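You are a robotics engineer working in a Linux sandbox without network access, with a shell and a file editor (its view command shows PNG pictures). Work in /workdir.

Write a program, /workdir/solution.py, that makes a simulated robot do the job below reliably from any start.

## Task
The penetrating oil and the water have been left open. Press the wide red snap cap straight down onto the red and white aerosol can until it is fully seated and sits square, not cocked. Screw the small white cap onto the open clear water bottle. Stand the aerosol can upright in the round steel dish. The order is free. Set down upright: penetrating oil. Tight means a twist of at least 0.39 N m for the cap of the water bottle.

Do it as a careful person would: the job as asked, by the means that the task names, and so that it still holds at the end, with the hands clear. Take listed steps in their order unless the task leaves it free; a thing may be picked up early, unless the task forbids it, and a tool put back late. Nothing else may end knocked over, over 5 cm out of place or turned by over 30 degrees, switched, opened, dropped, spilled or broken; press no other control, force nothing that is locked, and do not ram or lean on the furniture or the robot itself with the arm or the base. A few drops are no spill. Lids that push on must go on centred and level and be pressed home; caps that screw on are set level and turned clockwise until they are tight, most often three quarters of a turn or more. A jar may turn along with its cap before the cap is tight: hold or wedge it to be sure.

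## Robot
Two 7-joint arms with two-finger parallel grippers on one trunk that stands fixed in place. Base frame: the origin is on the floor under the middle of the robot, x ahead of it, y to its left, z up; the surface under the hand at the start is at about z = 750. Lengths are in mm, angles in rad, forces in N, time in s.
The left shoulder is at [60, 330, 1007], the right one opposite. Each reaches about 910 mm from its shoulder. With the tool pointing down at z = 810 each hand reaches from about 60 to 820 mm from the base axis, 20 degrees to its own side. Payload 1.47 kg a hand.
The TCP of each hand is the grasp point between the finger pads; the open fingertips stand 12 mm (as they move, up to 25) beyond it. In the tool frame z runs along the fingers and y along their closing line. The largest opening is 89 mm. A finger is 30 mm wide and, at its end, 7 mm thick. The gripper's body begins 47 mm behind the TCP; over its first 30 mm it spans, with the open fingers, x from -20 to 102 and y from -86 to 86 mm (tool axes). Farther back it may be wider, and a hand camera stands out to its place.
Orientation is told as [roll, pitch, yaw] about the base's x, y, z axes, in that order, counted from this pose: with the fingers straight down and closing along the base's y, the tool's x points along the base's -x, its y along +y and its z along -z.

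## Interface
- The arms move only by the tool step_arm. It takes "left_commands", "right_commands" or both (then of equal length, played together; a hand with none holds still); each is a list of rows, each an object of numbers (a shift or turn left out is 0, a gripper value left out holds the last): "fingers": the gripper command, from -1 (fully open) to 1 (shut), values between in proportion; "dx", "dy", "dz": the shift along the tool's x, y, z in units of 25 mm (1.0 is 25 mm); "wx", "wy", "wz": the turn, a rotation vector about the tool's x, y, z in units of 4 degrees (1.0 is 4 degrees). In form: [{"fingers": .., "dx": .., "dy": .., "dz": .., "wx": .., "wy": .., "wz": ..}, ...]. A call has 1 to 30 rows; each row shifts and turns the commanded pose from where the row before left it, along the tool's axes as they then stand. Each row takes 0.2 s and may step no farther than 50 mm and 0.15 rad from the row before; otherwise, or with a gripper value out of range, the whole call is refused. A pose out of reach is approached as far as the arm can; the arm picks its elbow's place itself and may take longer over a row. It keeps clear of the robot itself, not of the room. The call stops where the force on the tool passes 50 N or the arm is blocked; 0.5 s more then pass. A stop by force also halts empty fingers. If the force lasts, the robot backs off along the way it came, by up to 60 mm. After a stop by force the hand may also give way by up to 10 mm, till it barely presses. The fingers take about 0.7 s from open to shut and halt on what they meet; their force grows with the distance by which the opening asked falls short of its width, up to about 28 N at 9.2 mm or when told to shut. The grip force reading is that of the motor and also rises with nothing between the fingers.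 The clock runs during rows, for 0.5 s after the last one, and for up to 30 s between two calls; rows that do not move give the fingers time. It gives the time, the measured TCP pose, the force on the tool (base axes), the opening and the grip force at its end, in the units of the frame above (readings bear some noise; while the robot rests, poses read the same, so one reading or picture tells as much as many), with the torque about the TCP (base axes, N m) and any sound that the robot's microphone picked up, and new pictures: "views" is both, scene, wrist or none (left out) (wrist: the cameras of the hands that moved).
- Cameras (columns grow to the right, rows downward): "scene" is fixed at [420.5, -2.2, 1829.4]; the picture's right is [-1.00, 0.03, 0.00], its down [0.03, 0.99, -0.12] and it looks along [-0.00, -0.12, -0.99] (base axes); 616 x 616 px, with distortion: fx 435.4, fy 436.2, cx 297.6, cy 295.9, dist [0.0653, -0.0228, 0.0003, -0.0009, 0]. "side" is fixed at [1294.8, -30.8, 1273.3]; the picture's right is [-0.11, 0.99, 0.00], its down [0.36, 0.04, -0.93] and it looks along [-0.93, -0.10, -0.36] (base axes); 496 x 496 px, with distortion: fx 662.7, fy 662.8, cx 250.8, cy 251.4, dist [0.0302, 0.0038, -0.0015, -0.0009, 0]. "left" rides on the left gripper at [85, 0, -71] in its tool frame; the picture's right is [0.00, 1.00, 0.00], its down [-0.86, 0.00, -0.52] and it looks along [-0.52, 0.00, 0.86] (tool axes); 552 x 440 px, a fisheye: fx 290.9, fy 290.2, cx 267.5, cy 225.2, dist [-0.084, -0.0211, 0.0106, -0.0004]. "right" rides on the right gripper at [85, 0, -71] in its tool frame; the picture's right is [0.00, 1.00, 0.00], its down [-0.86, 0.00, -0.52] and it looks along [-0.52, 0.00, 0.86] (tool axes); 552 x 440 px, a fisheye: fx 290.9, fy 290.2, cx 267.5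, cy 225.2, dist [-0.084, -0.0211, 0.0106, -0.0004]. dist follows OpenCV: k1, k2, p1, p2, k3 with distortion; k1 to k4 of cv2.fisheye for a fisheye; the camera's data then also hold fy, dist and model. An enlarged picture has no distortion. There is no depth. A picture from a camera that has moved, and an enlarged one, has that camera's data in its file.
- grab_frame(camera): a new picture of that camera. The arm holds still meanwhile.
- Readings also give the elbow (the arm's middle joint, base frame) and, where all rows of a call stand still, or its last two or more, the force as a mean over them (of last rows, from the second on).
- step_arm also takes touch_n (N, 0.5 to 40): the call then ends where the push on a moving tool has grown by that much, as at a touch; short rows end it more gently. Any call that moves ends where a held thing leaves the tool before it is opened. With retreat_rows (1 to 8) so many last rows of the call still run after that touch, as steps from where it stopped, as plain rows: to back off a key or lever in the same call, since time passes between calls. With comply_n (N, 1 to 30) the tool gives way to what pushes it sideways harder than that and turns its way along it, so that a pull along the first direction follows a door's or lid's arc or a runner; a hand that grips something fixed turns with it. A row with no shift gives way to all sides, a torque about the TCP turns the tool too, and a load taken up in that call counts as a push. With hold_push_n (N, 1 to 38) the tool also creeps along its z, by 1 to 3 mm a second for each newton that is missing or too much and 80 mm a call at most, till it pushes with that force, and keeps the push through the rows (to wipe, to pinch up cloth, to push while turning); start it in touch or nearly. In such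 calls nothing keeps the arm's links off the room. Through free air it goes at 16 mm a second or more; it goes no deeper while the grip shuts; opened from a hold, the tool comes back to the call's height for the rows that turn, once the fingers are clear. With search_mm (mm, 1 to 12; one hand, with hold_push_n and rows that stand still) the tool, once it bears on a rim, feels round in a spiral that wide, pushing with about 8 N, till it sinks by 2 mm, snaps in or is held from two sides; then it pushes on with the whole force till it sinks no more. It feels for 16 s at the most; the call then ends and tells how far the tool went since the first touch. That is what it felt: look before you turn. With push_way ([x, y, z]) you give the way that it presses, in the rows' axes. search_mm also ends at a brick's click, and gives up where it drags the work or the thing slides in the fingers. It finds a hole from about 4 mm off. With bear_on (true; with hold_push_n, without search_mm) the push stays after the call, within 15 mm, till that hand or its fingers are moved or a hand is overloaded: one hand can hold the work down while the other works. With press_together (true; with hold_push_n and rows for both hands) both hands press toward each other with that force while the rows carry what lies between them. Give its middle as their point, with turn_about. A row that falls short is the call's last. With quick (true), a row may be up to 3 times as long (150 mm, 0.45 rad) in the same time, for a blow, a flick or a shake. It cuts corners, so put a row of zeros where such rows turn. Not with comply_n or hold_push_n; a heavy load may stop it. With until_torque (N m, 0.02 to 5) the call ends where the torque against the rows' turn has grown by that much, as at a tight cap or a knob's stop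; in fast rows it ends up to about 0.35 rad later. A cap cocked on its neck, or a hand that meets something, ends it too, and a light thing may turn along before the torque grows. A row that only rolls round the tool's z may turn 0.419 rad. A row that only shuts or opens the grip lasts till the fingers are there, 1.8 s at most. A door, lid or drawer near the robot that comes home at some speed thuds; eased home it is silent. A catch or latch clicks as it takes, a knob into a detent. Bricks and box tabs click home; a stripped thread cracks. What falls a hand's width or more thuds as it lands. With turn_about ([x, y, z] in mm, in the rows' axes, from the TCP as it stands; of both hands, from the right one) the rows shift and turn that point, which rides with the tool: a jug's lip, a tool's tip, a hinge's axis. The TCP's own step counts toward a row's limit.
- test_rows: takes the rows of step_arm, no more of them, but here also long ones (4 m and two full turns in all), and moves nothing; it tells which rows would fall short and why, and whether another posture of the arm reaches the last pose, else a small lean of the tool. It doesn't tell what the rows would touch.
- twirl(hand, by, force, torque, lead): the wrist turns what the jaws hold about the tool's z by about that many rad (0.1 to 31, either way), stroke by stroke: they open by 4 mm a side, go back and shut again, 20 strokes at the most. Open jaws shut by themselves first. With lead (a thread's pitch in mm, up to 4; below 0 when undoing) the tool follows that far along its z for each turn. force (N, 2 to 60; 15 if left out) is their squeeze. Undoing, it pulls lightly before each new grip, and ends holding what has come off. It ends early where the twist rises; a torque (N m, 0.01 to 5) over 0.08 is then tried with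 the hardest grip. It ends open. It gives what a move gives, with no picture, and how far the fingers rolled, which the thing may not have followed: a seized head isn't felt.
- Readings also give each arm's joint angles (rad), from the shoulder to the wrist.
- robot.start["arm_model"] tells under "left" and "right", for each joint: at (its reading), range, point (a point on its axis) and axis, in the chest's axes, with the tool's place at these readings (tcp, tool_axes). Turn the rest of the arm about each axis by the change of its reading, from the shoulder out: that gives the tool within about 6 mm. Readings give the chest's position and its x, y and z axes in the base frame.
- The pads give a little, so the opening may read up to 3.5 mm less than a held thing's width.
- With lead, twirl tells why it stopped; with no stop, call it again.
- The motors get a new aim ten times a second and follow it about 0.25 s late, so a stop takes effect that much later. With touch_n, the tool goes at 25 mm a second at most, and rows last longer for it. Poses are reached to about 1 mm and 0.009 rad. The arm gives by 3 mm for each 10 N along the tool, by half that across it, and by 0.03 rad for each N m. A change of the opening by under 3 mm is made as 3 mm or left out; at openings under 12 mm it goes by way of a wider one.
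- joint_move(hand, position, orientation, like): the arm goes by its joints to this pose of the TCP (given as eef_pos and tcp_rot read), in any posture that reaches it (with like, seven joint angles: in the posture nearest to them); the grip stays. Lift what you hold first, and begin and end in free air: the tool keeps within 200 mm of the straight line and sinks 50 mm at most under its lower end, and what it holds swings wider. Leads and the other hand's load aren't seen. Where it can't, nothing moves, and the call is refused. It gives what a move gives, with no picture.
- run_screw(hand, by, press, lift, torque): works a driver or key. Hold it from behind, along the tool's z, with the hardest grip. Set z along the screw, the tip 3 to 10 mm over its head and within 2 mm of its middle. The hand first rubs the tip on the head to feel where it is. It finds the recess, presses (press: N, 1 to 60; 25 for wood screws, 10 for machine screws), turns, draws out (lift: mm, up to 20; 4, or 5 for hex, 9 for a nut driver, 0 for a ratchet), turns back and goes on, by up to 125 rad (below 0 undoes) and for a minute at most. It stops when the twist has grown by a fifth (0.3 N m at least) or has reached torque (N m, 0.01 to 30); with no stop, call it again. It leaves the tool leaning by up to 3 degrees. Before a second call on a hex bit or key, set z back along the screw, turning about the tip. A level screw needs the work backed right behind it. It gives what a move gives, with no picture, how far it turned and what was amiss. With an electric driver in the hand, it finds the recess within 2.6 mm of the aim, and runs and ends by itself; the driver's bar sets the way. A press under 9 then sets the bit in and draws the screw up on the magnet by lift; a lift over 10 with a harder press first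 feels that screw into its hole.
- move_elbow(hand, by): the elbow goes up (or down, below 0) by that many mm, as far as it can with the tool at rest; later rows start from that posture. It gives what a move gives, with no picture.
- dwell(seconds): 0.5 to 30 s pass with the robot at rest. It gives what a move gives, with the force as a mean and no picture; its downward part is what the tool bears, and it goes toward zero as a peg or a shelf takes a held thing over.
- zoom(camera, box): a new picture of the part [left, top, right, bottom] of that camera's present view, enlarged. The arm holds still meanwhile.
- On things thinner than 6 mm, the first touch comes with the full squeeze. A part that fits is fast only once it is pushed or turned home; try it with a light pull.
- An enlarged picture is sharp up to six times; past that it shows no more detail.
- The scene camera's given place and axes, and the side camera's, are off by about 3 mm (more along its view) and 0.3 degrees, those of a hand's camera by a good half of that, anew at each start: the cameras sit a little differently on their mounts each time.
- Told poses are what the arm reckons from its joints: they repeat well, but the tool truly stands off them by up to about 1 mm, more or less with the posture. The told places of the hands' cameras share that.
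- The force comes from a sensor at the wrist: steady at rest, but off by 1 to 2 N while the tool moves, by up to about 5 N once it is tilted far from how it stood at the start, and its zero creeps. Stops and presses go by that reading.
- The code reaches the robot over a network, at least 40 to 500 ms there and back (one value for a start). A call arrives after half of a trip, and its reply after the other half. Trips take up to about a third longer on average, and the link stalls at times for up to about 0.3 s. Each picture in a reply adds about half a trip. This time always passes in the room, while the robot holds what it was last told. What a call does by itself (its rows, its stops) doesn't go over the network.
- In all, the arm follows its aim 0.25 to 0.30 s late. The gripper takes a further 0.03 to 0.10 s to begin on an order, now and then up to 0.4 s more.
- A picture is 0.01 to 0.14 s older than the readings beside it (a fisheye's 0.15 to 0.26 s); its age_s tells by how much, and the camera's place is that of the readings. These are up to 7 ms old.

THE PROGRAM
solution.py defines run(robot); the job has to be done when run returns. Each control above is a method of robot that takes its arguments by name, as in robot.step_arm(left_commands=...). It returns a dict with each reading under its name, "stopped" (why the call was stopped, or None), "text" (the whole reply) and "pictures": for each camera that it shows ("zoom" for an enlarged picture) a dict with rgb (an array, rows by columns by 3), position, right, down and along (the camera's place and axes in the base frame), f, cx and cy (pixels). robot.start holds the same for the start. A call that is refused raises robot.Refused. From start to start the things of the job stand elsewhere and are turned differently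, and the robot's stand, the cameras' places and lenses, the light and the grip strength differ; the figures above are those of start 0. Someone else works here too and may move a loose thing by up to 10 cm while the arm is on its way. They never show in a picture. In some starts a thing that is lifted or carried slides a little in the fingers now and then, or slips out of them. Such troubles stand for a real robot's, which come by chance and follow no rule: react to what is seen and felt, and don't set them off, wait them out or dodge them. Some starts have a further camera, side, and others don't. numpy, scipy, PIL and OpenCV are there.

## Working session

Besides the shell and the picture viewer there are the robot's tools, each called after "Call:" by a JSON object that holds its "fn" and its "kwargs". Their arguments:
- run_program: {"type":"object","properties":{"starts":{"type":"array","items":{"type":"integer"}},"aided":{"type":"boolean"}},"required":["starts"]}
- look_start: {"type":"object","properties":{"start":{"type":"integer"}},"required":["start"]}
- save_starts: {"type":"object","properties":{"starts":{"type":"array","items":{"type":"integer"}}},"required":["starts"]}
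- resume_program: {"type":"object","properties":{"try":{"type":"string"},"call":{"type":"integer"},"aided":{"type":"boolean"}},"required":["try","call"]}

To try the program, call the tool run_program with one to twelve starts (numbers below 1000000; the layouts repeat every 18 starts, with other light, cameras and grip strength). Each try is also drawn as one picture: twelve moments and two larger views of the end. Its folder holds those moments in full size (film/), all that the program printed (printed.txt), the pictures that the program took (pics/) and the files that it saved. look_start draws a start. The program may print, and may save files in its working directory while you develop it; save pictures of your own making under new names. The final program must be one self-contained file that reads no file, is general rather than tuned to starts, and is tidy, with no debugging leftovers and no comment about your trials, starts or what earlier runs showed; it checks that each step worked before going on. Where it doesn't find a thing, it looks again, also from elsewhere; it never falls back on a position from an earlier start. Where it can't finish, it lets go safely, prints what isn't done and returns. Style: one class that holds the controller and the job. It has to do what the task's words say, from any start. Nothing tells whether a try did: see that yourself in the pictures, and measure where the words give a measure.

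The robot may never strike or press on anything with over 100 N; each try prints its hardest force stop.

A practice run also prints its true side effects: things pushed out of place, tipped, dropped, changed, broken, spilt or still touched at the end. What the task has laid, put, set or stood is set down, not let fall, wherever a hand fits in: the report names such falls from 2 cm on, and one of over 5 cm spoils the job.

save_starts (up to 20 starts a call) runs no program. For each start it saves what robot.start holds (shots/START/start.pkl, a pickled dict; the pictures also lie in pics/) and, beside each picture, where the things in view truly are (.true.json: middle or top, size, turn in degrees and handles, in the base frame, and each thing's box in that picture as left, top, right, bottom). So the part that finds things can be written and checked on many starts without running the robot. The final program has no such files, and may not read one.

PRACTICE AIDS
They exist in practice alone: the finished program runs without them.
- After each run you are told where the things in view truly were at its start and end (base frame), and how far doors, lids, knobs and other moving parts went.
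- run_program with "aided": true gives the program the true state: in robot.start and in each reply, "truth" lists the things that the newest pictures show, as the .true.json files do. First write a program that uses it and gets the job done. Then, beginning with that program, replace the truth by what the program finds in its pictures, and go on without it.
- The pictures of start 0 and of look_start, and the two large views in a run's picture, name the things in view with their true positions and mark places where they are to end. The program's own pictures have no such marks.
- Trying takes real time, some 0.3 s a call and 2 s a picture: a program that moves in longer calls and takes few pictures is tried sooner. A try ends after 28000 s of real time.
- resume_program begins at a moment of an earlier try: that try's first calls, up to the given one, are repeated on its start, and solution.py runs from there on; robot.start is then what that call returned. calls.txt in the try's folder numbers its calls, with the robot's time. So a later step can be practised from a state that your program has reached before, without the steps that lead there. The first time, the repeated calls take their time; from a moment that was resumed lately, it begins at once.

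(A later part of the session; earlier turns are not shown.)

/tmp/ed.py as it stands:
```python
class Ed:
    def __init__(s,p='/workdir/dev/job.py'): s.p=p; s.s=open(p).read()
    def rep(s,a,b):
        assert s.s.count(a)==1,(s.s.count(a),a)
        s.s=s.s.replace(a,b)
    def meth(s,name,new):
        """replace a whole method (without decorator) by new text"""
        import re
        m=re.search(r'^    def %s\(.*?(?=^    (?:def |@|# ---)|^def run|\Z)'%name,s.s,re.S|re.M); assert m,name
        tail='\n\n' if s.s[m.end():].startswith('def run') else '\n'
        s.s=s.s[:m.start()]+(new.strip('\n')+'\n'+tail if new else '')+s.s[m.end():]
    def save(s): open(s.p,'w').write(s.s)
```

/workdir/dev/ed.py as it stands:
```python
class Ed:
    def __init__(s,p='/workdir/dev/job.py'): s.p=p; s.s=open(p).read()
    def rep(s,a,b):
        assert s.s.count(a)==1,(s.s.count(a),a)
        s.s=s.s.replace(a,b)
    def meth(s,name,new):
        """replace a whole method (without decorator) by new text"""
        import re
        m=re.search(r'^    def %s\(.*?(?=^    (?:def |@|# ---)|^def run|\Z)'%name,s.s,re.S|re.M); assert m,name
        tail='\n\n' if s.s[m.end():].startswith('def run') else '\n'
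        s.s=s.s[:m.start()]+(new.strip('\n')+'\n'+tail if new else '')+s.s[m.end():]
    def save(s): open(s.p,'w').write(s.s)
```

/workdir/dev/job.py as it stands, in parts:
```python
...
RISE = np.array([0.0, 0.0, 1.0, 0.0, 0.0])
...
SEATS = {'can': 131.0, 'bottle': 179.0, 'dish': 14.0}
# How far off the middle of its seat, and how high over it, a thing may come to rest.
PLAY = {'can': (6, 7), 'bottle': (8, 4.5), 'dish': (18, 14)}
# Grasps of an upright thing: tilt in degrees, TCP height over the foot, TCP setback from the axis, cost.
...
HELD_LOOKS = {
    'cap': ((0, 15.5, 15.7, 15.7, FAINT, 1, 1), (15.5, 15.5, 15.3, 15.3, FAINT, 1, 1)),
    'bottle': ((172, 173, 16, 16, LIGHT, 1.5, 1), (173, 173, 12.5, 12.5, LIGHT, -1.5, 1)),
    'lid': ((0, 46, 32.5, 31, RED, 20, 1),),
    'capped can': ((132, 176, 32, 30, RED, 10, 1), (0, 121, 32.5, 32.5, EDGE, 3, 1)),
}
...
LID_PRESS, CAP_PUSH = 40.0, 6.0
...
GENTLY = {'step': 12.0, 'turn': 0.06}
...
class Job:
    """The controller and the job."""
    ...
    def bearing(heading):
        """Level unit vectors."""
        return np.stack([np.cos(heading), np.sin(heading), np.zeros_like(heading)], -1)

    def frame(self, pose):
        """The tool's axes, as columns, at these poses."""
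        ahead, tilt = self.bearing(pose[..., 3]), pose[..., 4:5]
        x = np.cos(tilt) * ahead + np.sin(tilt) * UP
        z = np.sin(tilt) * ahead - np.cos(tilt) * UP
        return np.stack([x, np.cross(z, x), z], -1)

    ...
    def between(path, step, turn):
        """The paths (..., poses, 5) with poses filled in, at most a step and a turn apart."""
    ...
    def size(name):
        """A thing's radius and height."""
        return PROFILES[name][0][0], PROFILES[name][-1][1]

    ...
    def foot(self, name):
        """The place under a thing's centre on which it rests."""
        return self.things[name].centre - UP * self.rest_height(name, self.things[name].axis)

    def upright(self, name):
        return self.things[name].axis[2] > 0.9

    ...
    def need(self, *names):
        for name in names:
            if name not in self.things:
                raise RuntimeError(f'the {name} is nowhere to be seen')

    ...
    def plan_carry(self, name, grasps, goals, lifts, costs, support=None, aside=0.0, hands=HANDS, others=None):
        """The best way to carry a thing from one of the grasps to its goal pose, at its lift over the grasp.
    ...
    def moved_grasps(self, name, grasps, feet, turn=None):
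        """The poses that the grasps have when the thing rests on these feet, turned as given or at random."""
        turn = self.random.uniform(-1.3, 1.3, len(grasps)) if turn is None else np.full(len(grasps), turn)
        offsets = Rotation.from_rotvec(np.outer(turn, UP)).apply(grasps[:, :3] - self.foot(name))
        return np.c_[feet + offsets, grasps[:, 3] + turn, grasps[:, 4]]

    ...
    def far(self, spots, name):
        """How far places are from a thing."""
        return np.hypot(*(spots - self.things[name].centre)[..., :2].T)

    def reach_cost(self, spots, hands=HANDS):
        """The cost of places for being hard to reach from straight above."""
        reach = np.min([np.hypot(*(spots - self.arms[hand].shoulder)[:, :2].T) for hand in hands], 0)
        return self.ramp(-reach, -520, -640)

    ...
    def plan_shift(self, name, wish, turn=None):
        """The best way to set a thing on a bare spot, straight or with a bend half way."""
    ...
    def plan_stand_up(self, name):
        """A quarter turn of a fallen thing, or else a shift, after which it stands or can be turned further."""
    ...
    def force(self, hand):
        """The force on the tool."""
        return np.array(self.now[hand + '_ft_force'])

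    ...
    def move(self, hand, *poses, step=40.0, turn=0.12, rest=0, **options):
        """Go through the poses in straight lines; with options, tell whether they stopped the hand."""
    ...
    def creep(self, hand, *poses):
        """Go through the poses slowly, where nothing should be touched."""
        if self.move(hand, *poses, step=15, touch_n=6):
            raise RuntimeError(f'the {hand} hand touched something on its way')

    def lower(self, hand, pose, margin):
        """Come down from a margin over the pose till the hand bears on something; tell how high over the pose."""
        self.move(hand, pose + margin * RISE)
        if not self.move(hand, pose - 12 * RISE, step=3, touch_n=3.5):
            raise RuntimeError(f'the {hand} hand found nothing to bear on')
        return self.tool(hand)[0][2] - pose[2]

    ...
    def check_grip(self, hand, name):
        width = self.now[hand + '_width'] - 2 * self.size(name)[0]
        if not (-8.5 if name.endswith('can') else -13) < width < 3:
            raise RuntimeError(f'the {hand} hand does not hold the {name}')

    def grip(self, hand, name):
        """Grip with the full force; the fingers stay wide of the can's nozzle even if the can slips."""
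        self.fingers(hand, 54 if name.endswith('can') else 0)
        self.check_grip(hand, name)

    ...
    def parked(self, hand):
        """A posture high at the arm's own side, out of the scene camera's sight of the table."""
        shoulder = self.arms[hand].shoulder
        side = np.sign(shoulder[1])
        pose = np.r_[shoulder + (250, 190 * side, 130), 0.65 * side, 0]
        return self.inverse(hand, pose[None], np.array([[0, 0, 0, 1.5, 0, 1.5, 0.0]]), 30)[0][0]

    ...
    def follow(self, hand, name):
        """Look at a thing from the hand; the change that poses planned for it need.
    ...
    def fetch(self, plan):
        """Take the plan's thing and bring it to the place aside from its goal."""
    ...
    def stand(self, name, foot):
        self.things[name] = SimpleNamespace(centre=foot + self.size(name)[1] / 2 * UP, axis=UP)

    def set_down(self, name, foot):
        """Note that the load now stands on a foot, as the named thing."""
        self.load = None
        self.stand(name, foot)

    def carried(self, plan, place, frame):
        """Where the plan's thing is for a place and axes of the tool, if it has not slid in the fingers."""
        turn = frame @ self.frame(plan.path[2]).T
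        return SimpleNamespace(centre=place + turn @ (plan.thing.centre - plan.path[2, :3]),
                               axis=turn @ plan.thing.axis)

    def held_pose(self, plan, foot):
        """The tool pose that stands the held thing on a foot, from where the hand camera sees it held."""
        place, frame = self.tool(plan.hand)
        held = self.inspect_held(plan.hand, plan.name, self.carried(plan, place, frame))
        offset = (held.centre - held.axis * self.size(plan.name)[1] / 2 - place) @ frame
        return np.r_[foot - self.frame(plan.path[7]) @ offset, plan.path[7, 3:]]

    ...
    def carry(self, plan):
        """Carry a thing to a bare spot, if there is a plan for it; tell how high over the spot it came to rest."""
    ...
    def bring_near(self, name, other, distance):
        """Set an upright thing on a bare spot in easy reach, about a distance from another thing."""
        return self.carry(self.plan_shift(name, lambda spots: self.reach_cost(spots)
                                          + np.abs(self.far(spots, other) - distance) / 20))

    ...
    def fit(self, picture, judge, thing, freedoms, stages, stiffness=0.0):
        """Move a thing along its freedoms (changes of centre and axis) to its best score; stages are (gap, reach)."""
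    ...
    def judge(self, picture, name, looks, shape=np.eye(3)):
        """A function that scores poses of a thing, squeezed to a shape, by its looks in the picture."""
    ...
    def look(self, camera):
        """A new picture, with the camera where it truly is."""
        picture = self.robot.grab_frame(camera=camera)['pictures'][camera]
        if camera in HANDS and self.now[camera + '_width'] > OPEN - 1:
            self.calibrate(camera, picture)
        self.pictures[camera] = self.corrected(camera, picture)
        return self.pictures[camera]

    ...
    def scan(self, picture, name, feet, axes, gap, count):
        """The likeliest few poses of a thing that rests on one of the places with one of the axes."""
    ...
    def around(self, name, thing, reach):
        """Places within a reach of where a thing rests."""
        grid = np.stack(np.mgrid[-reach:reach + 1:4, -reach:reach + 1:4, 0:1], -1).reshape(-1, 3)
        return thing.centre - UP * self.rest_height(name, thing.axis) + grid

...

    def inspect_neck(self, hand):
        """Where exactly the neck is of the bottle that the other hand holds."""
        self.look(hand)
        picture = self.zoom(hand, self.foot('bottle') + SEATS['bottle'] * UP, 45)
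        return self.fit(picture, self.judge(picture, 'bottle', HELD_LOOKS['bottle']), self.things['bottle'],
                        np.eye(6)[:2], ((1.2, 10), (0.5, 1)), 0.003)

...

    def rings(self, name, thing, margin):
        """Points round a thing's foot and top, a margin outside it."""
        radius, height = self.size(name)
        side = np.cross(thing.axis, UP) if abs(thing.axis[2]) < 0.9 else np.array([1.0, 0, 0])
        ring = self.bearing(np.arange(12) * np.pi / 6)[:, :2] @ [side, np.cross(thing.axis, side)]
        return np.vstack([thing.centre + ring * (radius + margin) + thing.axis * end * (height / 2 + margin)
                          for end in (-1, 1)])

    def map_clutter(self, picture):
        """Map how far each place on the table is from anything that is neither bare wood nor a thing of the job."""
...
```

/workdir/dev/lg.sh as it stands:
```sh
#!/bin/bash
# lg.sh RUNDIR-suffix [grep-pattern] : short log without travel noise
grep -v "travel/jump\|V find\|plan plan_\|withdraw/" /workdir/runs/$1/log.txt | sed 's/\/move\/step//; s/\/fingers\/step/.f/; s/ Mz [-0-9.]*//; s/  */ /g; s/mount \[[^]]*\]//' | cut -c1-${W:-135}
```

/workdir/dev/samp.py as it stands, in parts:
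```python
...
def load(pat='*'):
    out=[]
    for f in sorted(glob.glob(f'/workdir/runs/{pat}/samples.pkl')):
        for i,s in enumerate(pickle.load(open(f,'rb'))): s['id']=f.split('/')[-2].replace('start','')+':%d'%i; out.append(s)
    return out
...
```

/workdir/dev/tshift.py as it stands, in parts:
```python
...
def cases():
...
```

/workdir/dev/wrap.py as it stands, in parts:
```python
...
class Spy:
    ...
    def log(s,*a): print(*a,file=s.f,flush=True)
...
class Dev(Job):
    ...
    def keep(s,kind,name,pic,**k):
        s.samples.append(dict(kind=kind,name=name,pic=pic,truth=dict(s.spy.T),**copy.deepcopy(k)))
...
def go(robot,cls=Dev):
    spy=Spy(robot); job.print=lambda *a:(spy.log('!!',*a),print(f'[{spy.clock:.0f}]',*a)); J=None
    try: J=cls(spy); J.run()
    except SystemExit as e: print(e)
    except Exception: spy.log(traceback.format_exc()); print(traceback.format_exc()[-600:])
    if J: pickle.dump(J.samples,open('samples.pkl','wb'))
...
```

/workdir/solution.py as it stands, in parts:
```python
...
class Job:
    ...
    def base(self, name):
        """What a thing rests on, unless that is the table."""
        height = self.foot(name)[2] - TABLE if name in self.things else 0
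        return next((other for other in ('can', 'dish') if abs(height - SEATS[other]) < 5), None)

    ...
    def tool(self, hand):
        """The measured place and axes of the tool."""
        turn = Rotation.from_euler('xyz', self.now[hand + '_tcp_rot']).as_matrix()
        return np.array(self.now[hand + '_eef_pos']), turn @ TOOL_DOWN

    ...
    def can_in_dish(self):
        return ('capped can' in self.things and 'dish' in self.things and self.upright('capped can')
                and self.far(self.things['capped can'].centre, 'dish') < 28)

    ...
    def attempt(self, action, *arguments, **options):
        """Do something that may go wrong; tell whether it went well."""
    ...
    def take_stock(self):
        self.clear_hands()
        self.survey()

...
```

View /tmp/m.png

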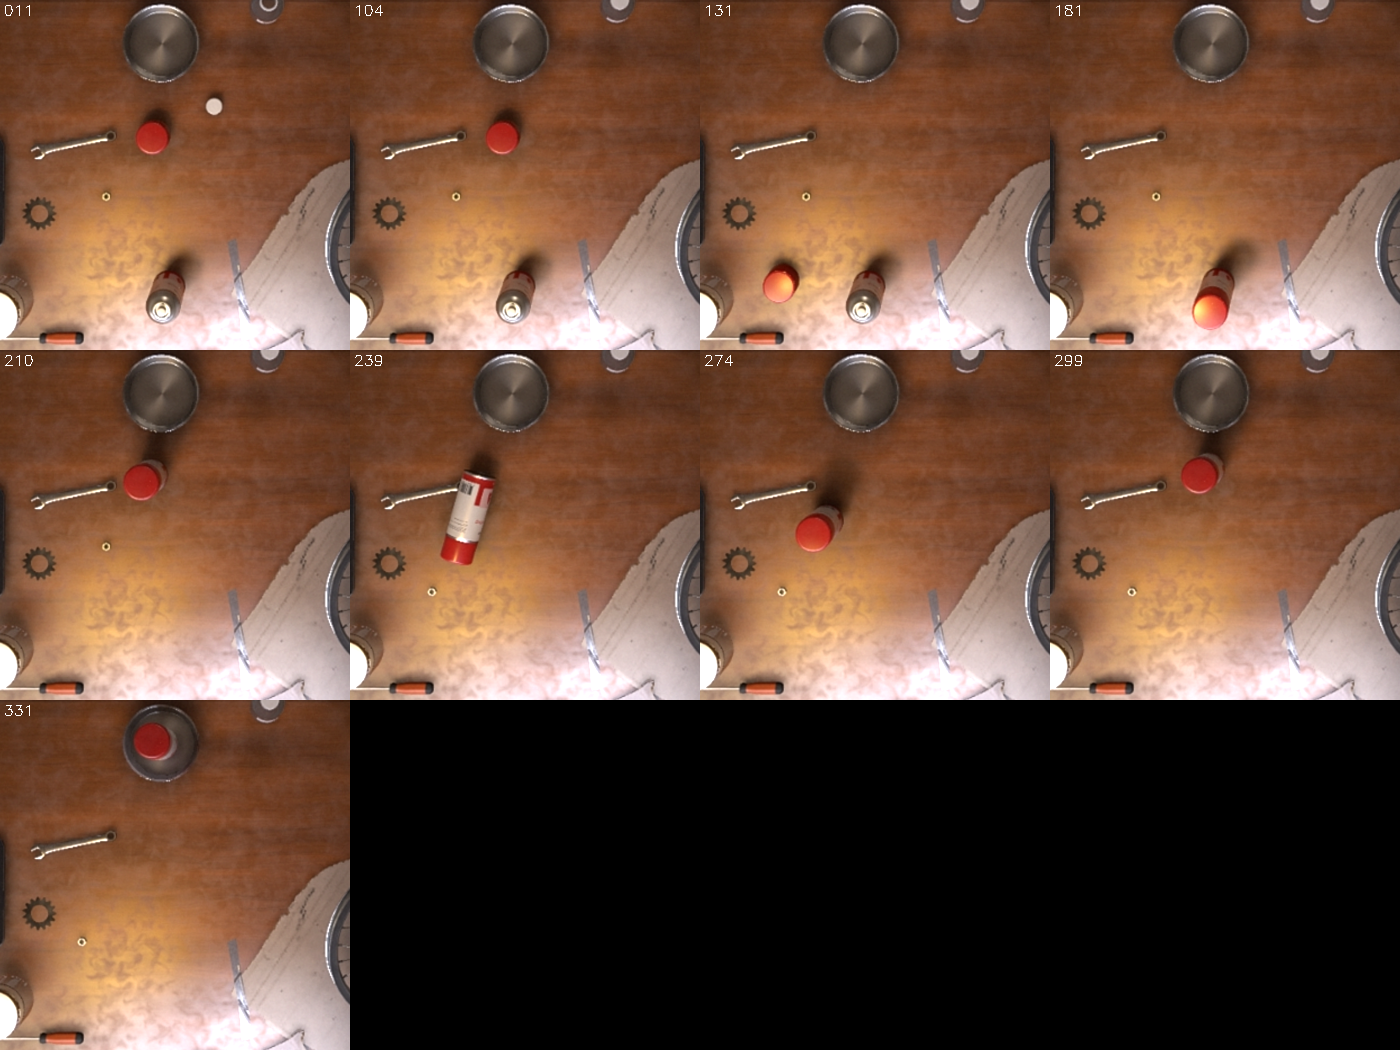

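View /tmp/ends.png

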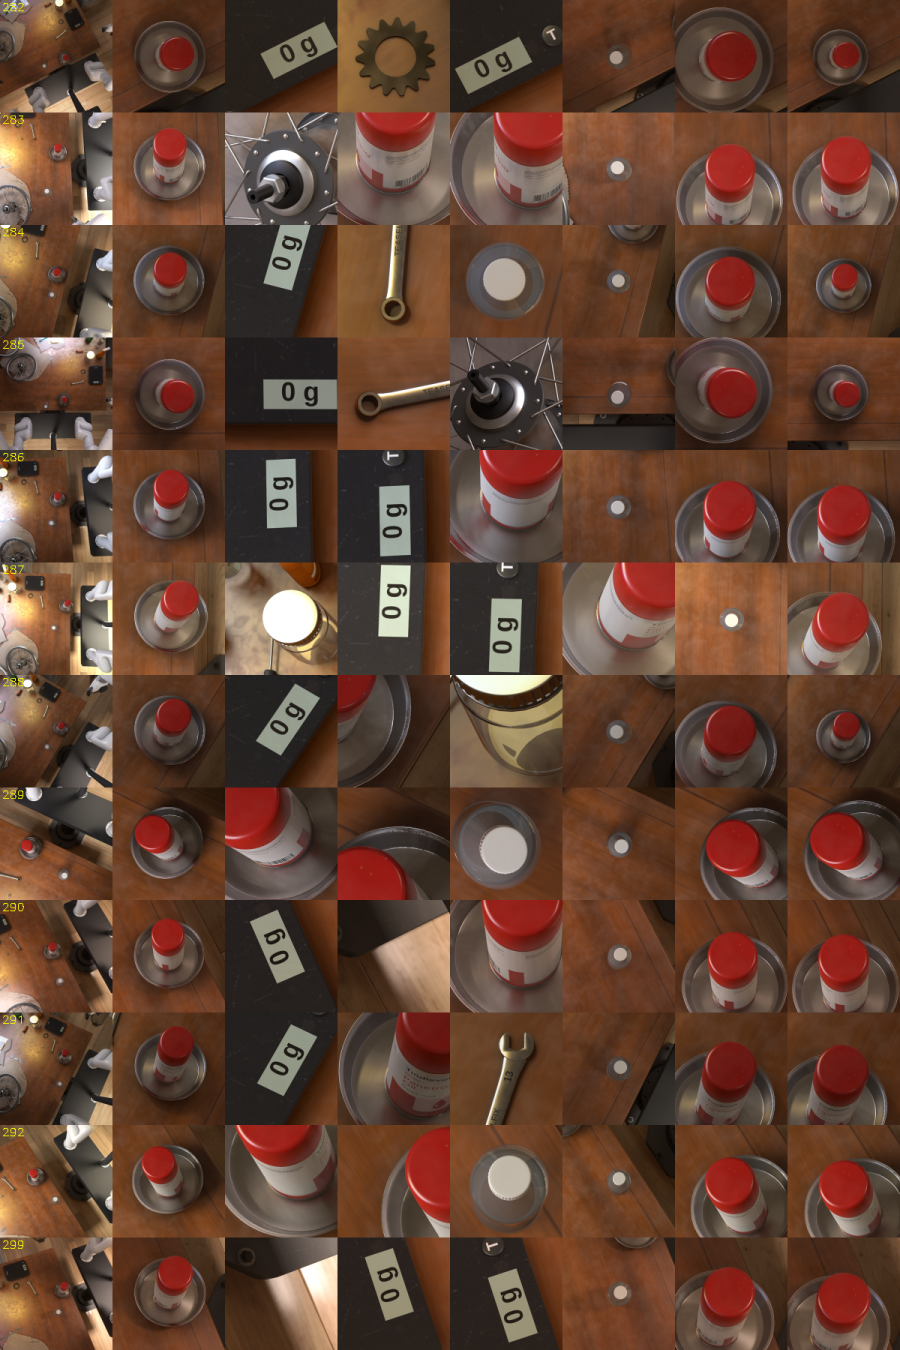

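```bash
cd /workdir/dev
cat > /tmp/e2.py <<'E'
import sys; sys.path.insert(0,'/workdir/dev')
from ed import Ed
e=Ed()
e.rep('''    def free_spots(self''','''    def plan_into_dish(self, name):
        """The best way to set the can in the dish, held from the side, one finger ahead of it and one behind."""
        grasps, costs = self.grasps(name, 2000)
        goals = self.moved_grasps(name, grasps, self.foot('dish') + SEATS['dish'] * UP)
        back = (self.foot(name) - self.foot('dish')) * (1 - UP) / self.far(self.foot(name), 'dish')
        costs += 10 * np.abs(self.bearing(goals[:, 3]) @ back) + 12 * (grasps[:, 4] == 0)
        lifts = np.full(len(grasps), self.size('dish')[1] + RIM_GAP)
        return self.plan_carry(name, grasps, goals, lifts, costs, 'dish', 125 * np.r_[back, 0, 0])

    def free_spots(self''')
e.rep('''LID_PRESS, CAP_PUSH = 40.0, 6.0
''','''LID_PRESS, CAP_PUSH = 40.0, 6.0
CAN_WEIGHT, RIM_GAP = 2.9, 15.0
''')
e.rep('''        self.creep(hand, plan.path[2])
        self.grip(hand, name)
''','''        self.creep(hand, plan.path[2])
        plan.idle = self.force(hand)[2]
        self.grip(hand, name)
''')
e.meth('stand_can','''
    def bears(self, plan):
        """Whether the hand bears the can's weight."""
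        return plan.idle - self.force(plan.hand)[2] > CAN_WEIGHT / 2

    def pick_up_again(self, plan):
        """Grip and raise a can that has slid down onto something; tell by how much it was raised."""
        rise = self.size('dish')[1] + RIM_GAP
        self.move(plan.hand, self.pose(plan.hand), rest=4)
        if self.bears(plan):
            return 0.0
        self.grip(plan.hand, plan.name)
        self.move(plan.hand, self.pose(plan.hand) + rise * RISE, **GENTLY)
        self.check_grip(plan.hand, plan.name)
        return rise

    def set_into_dish(self, plan):
        """Carry the can over the rim in short steps, feeling for its weight after each, and set it down."""
        hand = plan.hand
        self.fetch(plan)
        raised = 0.0 if self.bears(plan) else self.pick_up_again(plan)
        self.follow(hand, 'dish')
        seat = self.foot('dish') + SEATS['dish'] * UP
        goal = self.held_pose(plan, seat)
        margin = self.size('dish')[1] - SEATS['dish'] + RIM_GAP
        over = goal + margin * RISE
        for pose in self.between(np.array([self.pose(hand, goal[3]) * (1 - RISE) + over * RISE, over]), 16, 1):
            self.move(hand, pose + raised * RISE, step=8)
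            self.check_grip(hand, plan.name)
            if not raised and not self.bears(plan):
                raised = self.pick_up_again(plan)
        if self.lower(hand, goal, margin + raised) > 14 + raised:
            raise RuntimeError('the can does not go into the dish')
        self.set_down(plan.name, seat)

    def stand_can(self):
        """One step toward the capped can upright in the dish."""
        self.need('dish')
        if not self.upright('capped can'):
            self.carry(self.plan_stand_up('capped can'))
            return
        plan = self.far(self.things['capped can'].centre, 'dish') < 260 and self.plan_into_dish('capped can')
        if plan:
            self.set_into_dish(plan)
        else:
            self.bring_near('capped can', 'dish', 100)
''')
e.save()
E
python3 /tmp/e2.py
cat > tdish.py <<'E'
import sys,pickle,time,numpy as np,job
from types import SimpleNamespace as NS
from multiprocessing import Pool
TABLE,UP=job.TABLE,job.UP
def one(a):
    n,s=a; st=pickle.load(open(f'/workdir/shots/{n%18}/start.pkl','rb')); J=job.Job(NS(start=st)); T=s['truth']
    for h in job.HANDS: st[h+'_joint angles']=J.parked(h)
    J.stand('capped can',np.r_[T['can']['centre'][:2],TABLE]); J.stand('dish',np.r_[T['dish']['centre'][:2],TABLE]); J.stand('bottle',np.r_[T['bottle']['centre'][:2],TABLE])
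    J.map_clutter(s['pic']); res=[]; can=J.things['capped can']
    for seed in range(2):
        J.random=np.random.default_rng(seed); J.things['capped can']=can
        p=J.plan_shift('capped can',lambda spots:J.reach_cost(spots)+np.abs(J.far(spots,'dish')-100)/20)
        J.things['capped can']=J.carried(p,p.path[7,:3],J.frame(p.path[7])); d=J.far(J.foot('capped can'),'dish')
        p=J.plan_into_dish('capped can')
        if not p: res.append(None); continue
        back=(J.foot('capped can')-J.foot('dish'))/d
        res.append('d%d %s c%.1f tilt%d head%d>%d mis%d'%(d,p.hand[0],p.cost,np.degrees(p.path[2,4]),*np.degrees(p.path[[2,7],3]),np.degrees(np.arcsin(abs(J.bearing(p.path[7,3])@back)))))
    return n%18,res
if __name__=='__main__':
    for r in Pool(2).map(one,sorted(pickle.load(open('/tmp/cases.pkl','rb')).values(),key=lambda a:a[0]%18)): print(*r)
E
time OMP_NUM_THREADS=1 python3 tdish.py
```

```text
0 ['d158 r c7.3 tilt65 head60>107 mis3', 'd145 r c6.1 tilt65 head82>105 mis0']
2 ['d151 r c5.2 tilt65 head58>55 mis6', 'd143 r c4.0 tilt65 head49>57 mis1']
3 ['d183 l c8.0 tilt65 head22>-38 mis11', 'd154 r c6.9 tilt65 head-28>-64 mis0']
5 ['d151 r c7.0 tilt65 head100>130 mis0', 'd144 l c6.7 tilt65 head-17>-31 mis13']
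6 ['d185 l c4.3 tilt65 head-5>32 mis0', 'd144 l c4.1 tilt65 head29>49 mis0']
7 ['d149 r c4.2 tilt65 head-13>-43 mis1', 'd147 r c4.6 tilt65 head39>74 mis0']
8 ['d174 r c5.5 tilt65 head-36>-59 mis1', 'd144 r c5.6 tilt65 head-17>-31 mis0']
9 ['d145 r c5.6 tilt65 head-36>-59 mis2', 'd141 l c4.3 tilt65 head2>-33 mis0']
10 ['d149 r c4.9 tilt65 head57>89 mis1', 'd164 r c5.1 tilt65 head72>90 mis1']
11 ['d186 r c5.2 tilt65 head21>61 mis0', 'd198 r c5.5 tilt65 head17>58 mis0']
12 ['d144 r c5.5 tilt65 head88>101 mis0', 'd153 r c6.2 tilt65 head69>91 mis4']
13 ['d157 r c4.3 tilt65 head-6>-46 mis1', 'd152 r c4.3 tilt65 head89>127 mis0']
14 ['d147 r c6.5 tilt65 head50>68 mis4', 'd160 r c7.9 tilt65 head52>59 mis0']
15 ['d154 r c6.4 tilt65 head68>88 mis4', 'd166 r c6.2 tilt65 head69>91 mis5']
16 ['d146 r c5.6 tilt65 head43>83 mis1', 'd143 r c4.8 tilt65 head29>51 mis3']
17 ['d156 l c5.6 tilt65 head-33>-63 mis1', 'd145 r c5.1 tilt65 head68>89 mis1']
real	0m35.415s
user	1m6.400s
sys	0m1.988s
```

```bash
cd /workdir/dev; cat > x9.py <<'E'
import sys; sys.path.insert(0,'/workdir/dev')
import wrap,job,numpy as np
TRIALS=(None,128,112,96,80,64,48)
class X(wrap.Dev):
    D=None; loose=0; active=False; calls=1
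    def check_grip(s,hand,name):
        if not s.loose: wrap.Dev.check_grip(s,hand,name)
    def step(s,hand,rows,**o):
        rows=[dict(r) for r in rows]
        if s.loose:
            s.loose-=1
            if not s.loose: rows[0]['fingers']=1-2*54/89
        elif s.active and s.D and s.load and s.tool(hand)[0][2]>s.load.path[2,2]+40 and s.far(s.tool(hand)[0],'dish')<s.D:
            s.D=None; s.loose=s.calls; rows[0]['fingers']=1-2*69.5/89; s.spy.log('=== loosen at',int(s.far(s.tool(hand)[0],'dish')))
        r=wrap.Dev.step(s,hand,rows,**o)
        return r
    def state(s):
        T=s.spy.T; return [[int(v) for v in T[n]['centre']]+[T[n]['tilt']] for n in('can','dish')]
    def run(s):
        s.snapped=s.tight=True
        s.take_stock()
        for D in TRIALS:
            for k in range(5):
                if 'capped can' not in s.things: print('lost'); return
                if s.can_in_dish() or s.base('capped can'): s.attempt(s.bring_near,'capped can','dish',100)
                elif not s.upright('capped can'): s.attempt(s.stand_can)
                else: break
                s.take_stock()
            s.D=D; s.active=True; a=s.state(); ok=s.attempt(s.stand_can); s.active=False; s.loose=0
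            s.take_stock(); print(D,ok,'can',s.state()[0],'dish moved',np.subtract(s.state()[1],a[1])[:2]); s.spy.log('=== end',D,s.state())
def run(robot): wrap.go(robot,X)
E
cp x9.py ../solution.py; tail -1 ../runs/052_start286/calls.txt; grep -n joint_move ../runs/052_start286/calls.txt | tail -1
```

```text
194 310.2 s zoom
184:184 304.5 s joint_move
```

Call:
{"fn": "resume_program", "kwargs": {"try": "052_start286", "call": 194, "aided": true}}

```text
start 286: the program ran to its end; ended at 656 s after 235 calls; force stops 0; side effects: none; picture: runs/053_start286/film.png
truly, at the start (base frame, mm): penetrating oil can middle [780.0, -83.0, 831.0], turned -30.0 degrees; bottle of water middle [537.0, 133.0, 844.0], turned -64.0 degrees; nipple dish top [472.0, -100.0, 764.0], turned 164.0 degrees; steel parts dish middle [472.0, -100.0, 771.0], turned 164.0 degrees
truly, at the end (base frame, mm): penetrating oil can middle [563.0, -211.0, 831.0], turned -43.0 degrees; bottle of water middle [537.0, 133.0, 844.0], turned -66.0 degrees; nipple dish top [472.0, -100.0, 764.0], turned 164.0 degrees
truly, parts that move: kitchen scale tare button slides from 0 (shut) to 2 (open) mm: -0 at the start, -0 to -0 on the way, -0 at the end; spoke 6 anticlockwise of the valve hole turns from 0 (shut) to 25 (open) degrees: -0 at the start, -0 to -0 on the way, -0 at the end; spoke 5 anticlockwise of the valve hole turns from 0 (shut) to 25 (open) degrees: 0 at the start, 0 to 0 on the way, 0 at the end; spoke 8 anticlockwise of the valve hole turns from 0 (shut) to 25 (open) degrees: 0 at the start, 0 to 0 on the way, 0 at the end; spoke 3 anticlockwise of the valve hole turns from 0 (shut) to 25 (open) degrees: -0 at the start, -0 to -0 on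 the way, -0 at the end; spoke 4 anticlockwise of the valve hole turns from 0 (shut) to 25 (open) degrees: -0 at the start, -0 to -0 on the way, -0 at the end; spoke 7 anticlockwise of the valve hole turns from 0 (shut) to 25 (open) degrees: 0 at the start, 0 to 0 on the way, 0 at the end; spoke 2 anticlockwise of the valve hole turns from 0 (shut) to 25 (open) degrees: -0 at the start, -0 to -0 on the way, -0 at the end
[379] the dish is not where it was
None False can [561, -214, 831, 0] dish moved [0 0]
[422] the dish is not where it was
128 False can [562, -213, 831, 0] dish moved [0 0]
[465] the dish is not where it was
112 False can [562, -213, 831, 0] dish moved [0 0]
[507] the dish is not where it was
96 False can [560, -212, 831, 0] dish moved [0 0]
[550] the dish is not where it was
80 False can [560, -211, 831, 0] dish moved [0 0]
[592] the dish is not where it was
64 False can [561, -211, 831, 0] dish moved [0 0]
[635] the dish is not where it was
48 False can [563, -211, 831, 0] dish moved [0 0]
```

```bash
cd /workdir; cp dev/job_v7.py solution.py
```

```text
(no output)
```

```bash
cd /workdir; dev/lg.sh 053_start286 | sed -n '/lift 57/,+14p' | head -16; python3 - <<'E'
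import pickle,cv2,numpy as np,sys
sys.path.insert(0,'dev')
S=[s for s in pickle.load(open('runs/053_start286/samples.pkl','rb')) if s['kind']=='hand' and s['name']=='dish']
cv2.imwrite('/tmp/m.png',np.hstack([s['pic']['rgb'] for s in S[:2]])[...,::-1])
E
```

```text
 V fetch capped can right 6.5 [25. 65.] > [51. 65.] [ 555. -213.] > [ 468. -103.] lift 57
36 [358.2] fetch.f r [309.6, -520.4, 1136.8] F [-0.5, 0.1, 0.2] w 88.7 0.1 
41 [367.1] travel r [555.1, -213.4, 981.3] F [-0.3, 0.0, 0.3] w 88.7 0.1 
 V inspect right capped can 0.68 err [0.6, 0.9, 7.0] miss [-0.24 -2.62 0. ]  #9
43 [368.4] fetch r [554.9, -216.1, 981.4] F [-0.3, -0.2, 0.4] w 88.7 0.1 
44 [374.6] creep r [555.2, -216.0, 842.3] F [-0.2, 0.0, 0.5] w 88.7 0.0 
45 [375.9] grip.f r [554.9, -216.6, 842.3] F [-0.4, 0.6, 1.8] w 65.7 27.7 
46 [379.3] fetch r [546.1, -201.7, 898.3] F [-0.1, 0.2, -2.8] w 65.7 27.7 
 ~ can [550, -197, 855] 0 -13
 ~ lid [550, -197, 927] 0 -61
!! the dish is not where it was
48 [382.4] put_back r [555.6, -216.0, 874.1] F [0.3, 0.5, 1.5] w 65.7 28.3 
 ~ can [561, -214, 831] 0 -40
 ~ lid [561, -214, 903] 0 -87
49 [383.4] lower r [555.2, -216.2, 874.1] F [-0.7, -0.2, 0.6] w 65.7 27.7 stopped in row 2 (right hand): the force on the tool changed 
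 V fetch capped can right 6.4 [31. 65.] > [44. 65.] [ 556. -217.] > [ 467. -105.] lift 57
```

View /tmp/m.png

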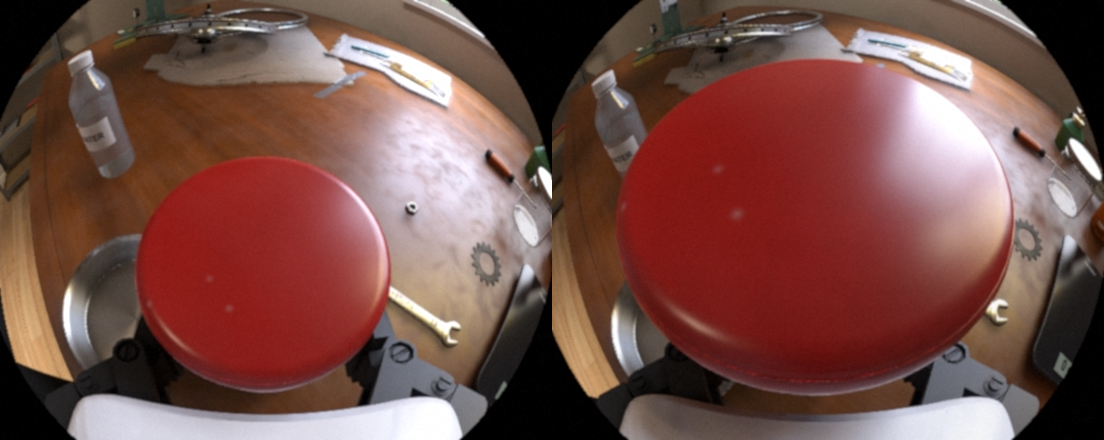

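```bash
cd /workdir/dev; cat > /tmp/t.py <<'E'
import pickle,cv2,numpy as np,sys,time,job
from types import SimpleNamespace as NS
UP=job.UP
J=job.Job(NS(start=pickle.load(open('/workdir/shots/0/start.pkl','rb'))))
A=pickle.load(open('/workdir/runs/053_start286/samples.pkl','rb'))
S=[s for s in A if s['kind']=='hand' and s['name']=='capped can']
for s in S:
    known=NS(centre=np.array(s['truth']['dish']['centre'],float),axis=UP)
    f=J.scan(s['pic'],'dish',J.around('dish',known,60),[UP],4.,3)
    print('dish',[('%.2f'%t.score,(t.centre-known.centre).round()[:2].tolist()) for t in f[:2]])
cv2.imwrite('/tmp/m.png',np.hstack([s['pic']['rgb'] for s in S[1:3]])[...,::-1])
for s in [s for s in A if s['kind']=='hand' and s['name']=='dish']:
    x,R=s['tool']; h=R[:,2]*(1,1,0); h/=np.linalg.norm(h); t=time.time()
    guess=NS(centre=x+7*h-(92-88+25)*UP,axis=UP); p=s['pic']
    m=J.judge(p,'capped can',job.HELD_LOOKS['capped can'])
    r=J.fit(p,m,guess,np.c_[[UP,0.4*h],np.zeros((2,3))],((2.5,40),))
    f=J.fit(p,m,r,np.eye(6)[:3],((1.2,3.6),),0.006)
    print('held %.2f %.2f'%(r.score,f.score),(f.centre-guess.centre-25*UP).round(1),'err',(f.centre-s['truth']['can']['centre']-7*UP).round(1),s['truth']['can']['tilt'],'%.2fs'%(time.time()-t))
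E
PYTHONPATH=. python3 /tmp/t.py
```

```text
Traceback (most recent call last):
  File "/tmp/t.py", line 1, in <module>
    import pickle,cv2,numpy as np,sys,time,job
ModuleNotFoundError: No module named 'cv2'
```

View /tmp/m.png

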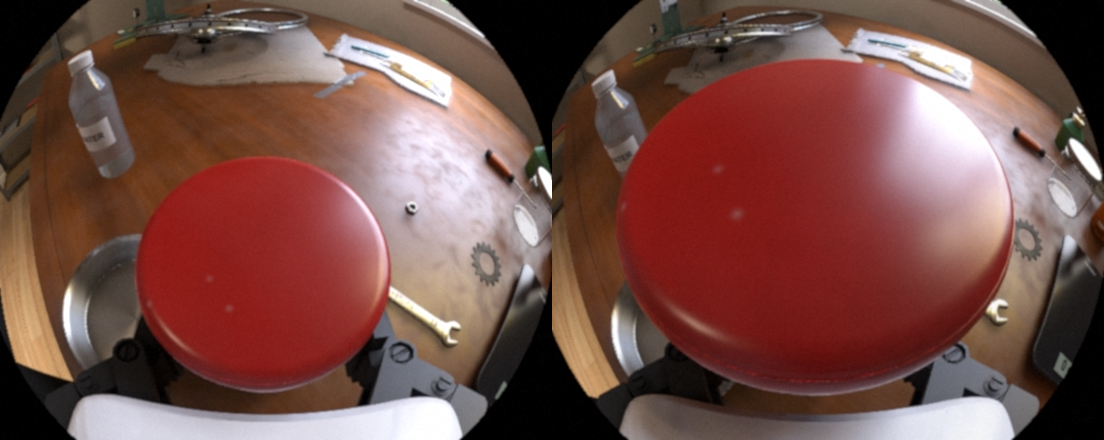

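```bash
cd /workdir/dev; cp /tmp/t.py tside.py; python3 tside.py; python3 -c "
import cv2; i=cv2.imread('/tmp/m.png'); cv2.imwrite('/tmp/m.png',cv2.resize(i,None,fx=.7,fy=.7,interpolation=cv2.INTER_AREA))"
```

```text
dish [('0.45', [0.0, 0.0]), ('0.18', [26.0, 22.0])]
dish [('0.23', [4.0, 2.0]), ('0.18', [58.0, 13.0])]
dish [('0.32', [4.0, 1.0]), ('0.19', [50.0, 13.0])]
dish [('0.44', [1.0, 0.0]), ('0.21', [25.0, -4.0])]
dish [('0.33', [2.0, 0.0]), ('0.19', [52.0, 2.0])]
dish [('0.38', [1.0, 2.0]), ('0.21', [13.0, 11.0])]
dish [('0.36', [1.0, -1.0]), ('0.19', [4.0, 25.0])]
dish [('0.32', [2.0, 0.0]), ('0.18', [22.0, 30.0])]
held 0.64 0.62 [ -0.5  -0.7 -32.5] err [-0.   0.  -0.2] 0 0.05s
held 0.59 0.55 [-1.  -0.5 -2.8] err [ 0.1  1.1 -1.7] 0 0.05s
held 0.63 0.59 [ 0.7 -0.6  0.3] err [ 0.4 -0.5  0.2] 0 0.05s
held 0.60 0.56 [-2.2 -4.1 -5.5] err [-0.3 -2.1 -0.2] 0 0.05s
held 0.62 0.58 [-0.1 -1.7 -0.9] err [ 0.9 -1.3 -0. ] 0 0.05s
held 0.61 0.58 [ 0.1 -1.5 -0.4] err [ 0.7 -1.5 -0.1] 0 0.05s
held 0.60 0.57 [ 1.5 -1.3 -0.1] err [ 0.8 -1.4  0.1] 0 0.05s
```

View /tmp/m.png

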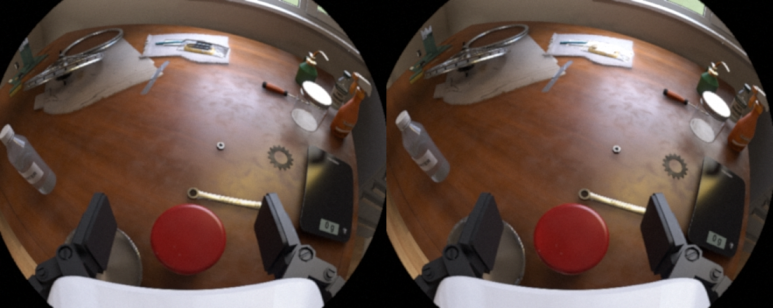

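```bash
cd /workdir/dev; cat > /tmp/e3.py <<'E'
import sys; sys.path.insert(0,'/workdir/dev')
from ed import Ed
e=Ed()
e.rep("CAN_WEIGHT, RIM_GAP = 2.9, 15.0\n","")
e.rep("self.size('dish')[1] + RIM_GAP)\n        return self.plan_carry","self.size('dish')[1] + 15.0)\n        return self.plan_carry")
e.rep("        plan.idle = self.force(hand)[2]\n","")
e.rep("PLAY = {'can': (6, 7), 'bottle': (8, 4.5), 'dish': (18, 14)}","PLAY = {'can': (6, 7), 'bottle': (8, 4.5)}")
e.meth('bears','')
e.meth('pick_up_again','''
    def keep_up(self, plan):
        """Make up for what the can has slid down in the fingers: raise the hand, and the plan's path with it."""
        for _ in range(4):
            self.check_grip(plan.hand, plan.name)
            sag = self.inspect_sag(plan)
            plan.path = plan.path + sag * RISE
            if sag < 5:
                return
            self.grip(plan.hand, plan.name)
            self.move(plan.hand, self.pose(plan.hand) + sag * RISE, **GENTLY)
        raise RuntimeError('the can keeps sliding in the fingers')
''')
e.meth('set_into_dish','''
    def set_into_dish(self, plan):
        """Carry the can over the rim in short steps, looking at it after each, and set it down on the dish's floor."""
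        self.fetch(plan)
        for pose in self.between(plan.path[5:7], 21, 1)[1:]:
            self.keep_up(plan)
            self.move(plan.hand, pose * (1 - RISE) + plan.path[6] * RISE, **GENTLY)
        self.keep_up(plan)
        if self.lower(plan.hand, plan.path[7], plan.path[6, 2] - plan.path[7, 2]) > 12:
            raise RuntimeError('the can does not go into the dish')
        self.set_down(plan.name, self.foot('dish') + SEATS['dish'] * UP)
''')
e.rep('''    def rings(self''','''    def inspect_sag(self, plan):
        """How far the held can is under the place that the plan has for it."""
        guess, picture = self.carried(plan, *self.tool(plan.hand)), self.look(plan.hand)
        freedoms = np.c_[[UP, 0.3 * self.bearing(self.pose(plan.hand)[3])], np.zeros((2, 3))]
        match = self.judge(picture, plan.name, HELD_LOOKS[plan.name])
        return guess.centre[2] - self.fit(picture, match, guess, freedoms, ((2.5, 62),), 0.002).centre[2]

    def rings(self''')
e.save()
e=Ed('/workdir/dev/wrap.py')
e.rep('''    def inspect_neck(s''','''    def inspect_sag(s,plan):
        g=s.carried(plan,*s.tool(plan.hand)); v=Job.inspect_sag(s,plan); T=s.spy.T.get('can')
        s.keep('sag',plan.name,s.pictures[plan.hand],tool=s.tool(plan.hand),guess=g,found=v)
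        s.spy.log('   V sag %.1f true %.1f'%(v,g.centre[2]-7-T['centre'][2] if T else 99),'#%d'%(len(s.samples)-1)); return v
    def inspect_neck(s''')
e.save()
E
python3 /tmp/e3.py; awk 'length>120' job.py; sed -i 's/^TRIALS=.*/TRIALS=(None,130,110,90,70,50)/' x9.py; cp x9.py ../solution.py
```

```text
(no output)
```

Call:
{"fn": "resume_program", "kwargs": {"try": "052_start286", "call": 194, "aided": true}}

```text
start 286: the program ran to its end; ended at 730 s after 318 calls; force stops 0; side effects: nipple dish on the floor; nipple dish was pushed out of place; picture: runs/054_start286/film.png
truly, at the start (base frame, mm): penetrating oil can middle [780.0, -83.0, 831.0], turned -30.0 degrees; bottle of water middle [537.0, 133.0, 844.0], turned -64.0 degrees; nipple dish top [472.0, -100.0, 764.0], turned 164.0 degrees; steel parts dish middle [472.0, -100.0, 771.0], turned 164.0 degrees
truly, at the end (base frame, mm): penetrating oil can middle [572.0, -214.0, 831.0], turned 2.0 degrees; bottle of water middle [537.0, 133.0, 844.0], turned -66.0 degrees
truly, parts that move: kitchen scale tare button slides from 0 (shut) to 2 (open) mm: -0 at the start, -0 to -0 on the way, -0 at the end; degreaser spray trigger turns from 0 (shut) to 20 (open) degrees: -0 at the start, -0 to -0 on the way, -0 at the end; spoke 4 anticlockwise of the valve hole turns from 0 (shut) to 25 (open) degrees: -0 at the start, -0 to -0 on the way, -0 at the end; spoke 2 anticlockwise of the valve hole turns from 0 (shut) to 25 (open) degrees: -0 at the start, -0 to -0 on the way, -0 at the end; spoke 6 anticlockwise of the valve hole turns from 0 (shut) to 25 (open) degrees: -0 at the start, -0 to -0 on the way, -0 at the end; spoke 5 anticlockwise of the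 valve hole turns from 0 (shut) to 25 (open) degrees: 0 at the start, 0 to 0 on the way, 0 at the end; spoke 3 anticlockwise of the valve hole turns from 0 (shut) to 25 (open) degrees: -0 at the start, -0 to -0 on the way, -0 at the end; spoke 8 anticlockwise of the valve hole turns from 0 (shut) to 25 (open) degrees: 0 at the start, 0 to 0 on the way, 0 at the end
[331] the right hand was stopped in row 10 (right hand): the held thing left the tool; the commanded pose is now the measured one
[331] the right hand does not hold the capped can
None True can [472, -102, 845, 0] dish moved [0 0]
[504] the can does not go into the dish
130 False can [576, -210, 831, 0] dish moved [-67  79]
[562] the can does not go into the dish
110 False can [572, -214, 831, 0] dish moved [-59  44]
[618] the dish is nowhere to be seen
90 False can [572, -214, 831, 0] dish moved [0 0]
[656] the dish is nowhere to be seen
70 False can [572, -214, 831, 0] dish moved [0 0]
[694] the dish is nowhere to be seen
50 False can [572, -214, 831, 0] dish moved [0 0]
```

```bash
cd /workdir; cp dev/job_v7.py solution.py; grep -h "V sag\|===\|~ dish\|!!" runs/054_start286/log.txt | sed 's/  */ /g; s/ V sag //; s/ true /\//; s/ #[0-9]*//' | tr '\n' ';' | sed 's/=== end/\n&/g' | cut -c1-600
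```

```text
!! the right hand was stopped in row 10 (right hand): the held thing left the tool; the commanded pose is now the measured one;!! the right hand does not hold the capped can;1.7/0.9;3.2/-0.5;0.0/-3.9;0.0/-3.8;0.0/-3.4;-0.8/-3.2;0.0/-2.5;
=== end None [[472, -102, 845, 0], [472, -100, 771, 0]];9.9/59.2;=== loosen at 126;0.8/51.7;0.0/51.3; ~ dish [462, -81, 771] 0 172;1.7/51.0; ~ dish [448, -67, 771] 0 172;0.0/49.5; ~ dish [434, -52, 771] 0 172;0.0/49.5; ~ dish [420, -37, 771] 0 172;0.0/49.6; ~ dish [406, -23, 771] 0 172; ~ dish [406, -22, 771] 0 172;0.8/49.6;!! the can does not go into the dish; ~ dish [405, -21, 771] 0 171;
=== end 130 [[576, -210, 831, 0], [405, -21, 771, 0]];4.2/0.4;0.8/-4.0;=== loosen at 104; ~ dish [404, -20, 771] 0 171;7.4/54.6; ~ dish [394, -9, 771] 0 171; ~ dish [392, -8, 771] 0 171;0.0/49.2; ~ dish [379, 7, 771] 0 171;3.2/50.5; ~ dish [363, 18, 774] 10 171;-0.8/46.8; ~ dish [346, 23, 772] 29 -180;0.0/48.0;0.0/48.0;!! the can does not go into the dish;
=== end 110 [[572, -214, 831, 0], [346, 23, 772, 29]];!! the dish is nowhere to be seen;
=== end 90 [[572, -214, 831, 0], [346, 23, 772, 29]];!! the dish is nowhere to be seen;
=== end 70 [[572, -214, 831, 0], [346, 23, 772, 29]];!! the dish is nowhere to be seen;
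=== end 50 [[572, -214, 831, 0], [346, 23, 772, 29]];
```

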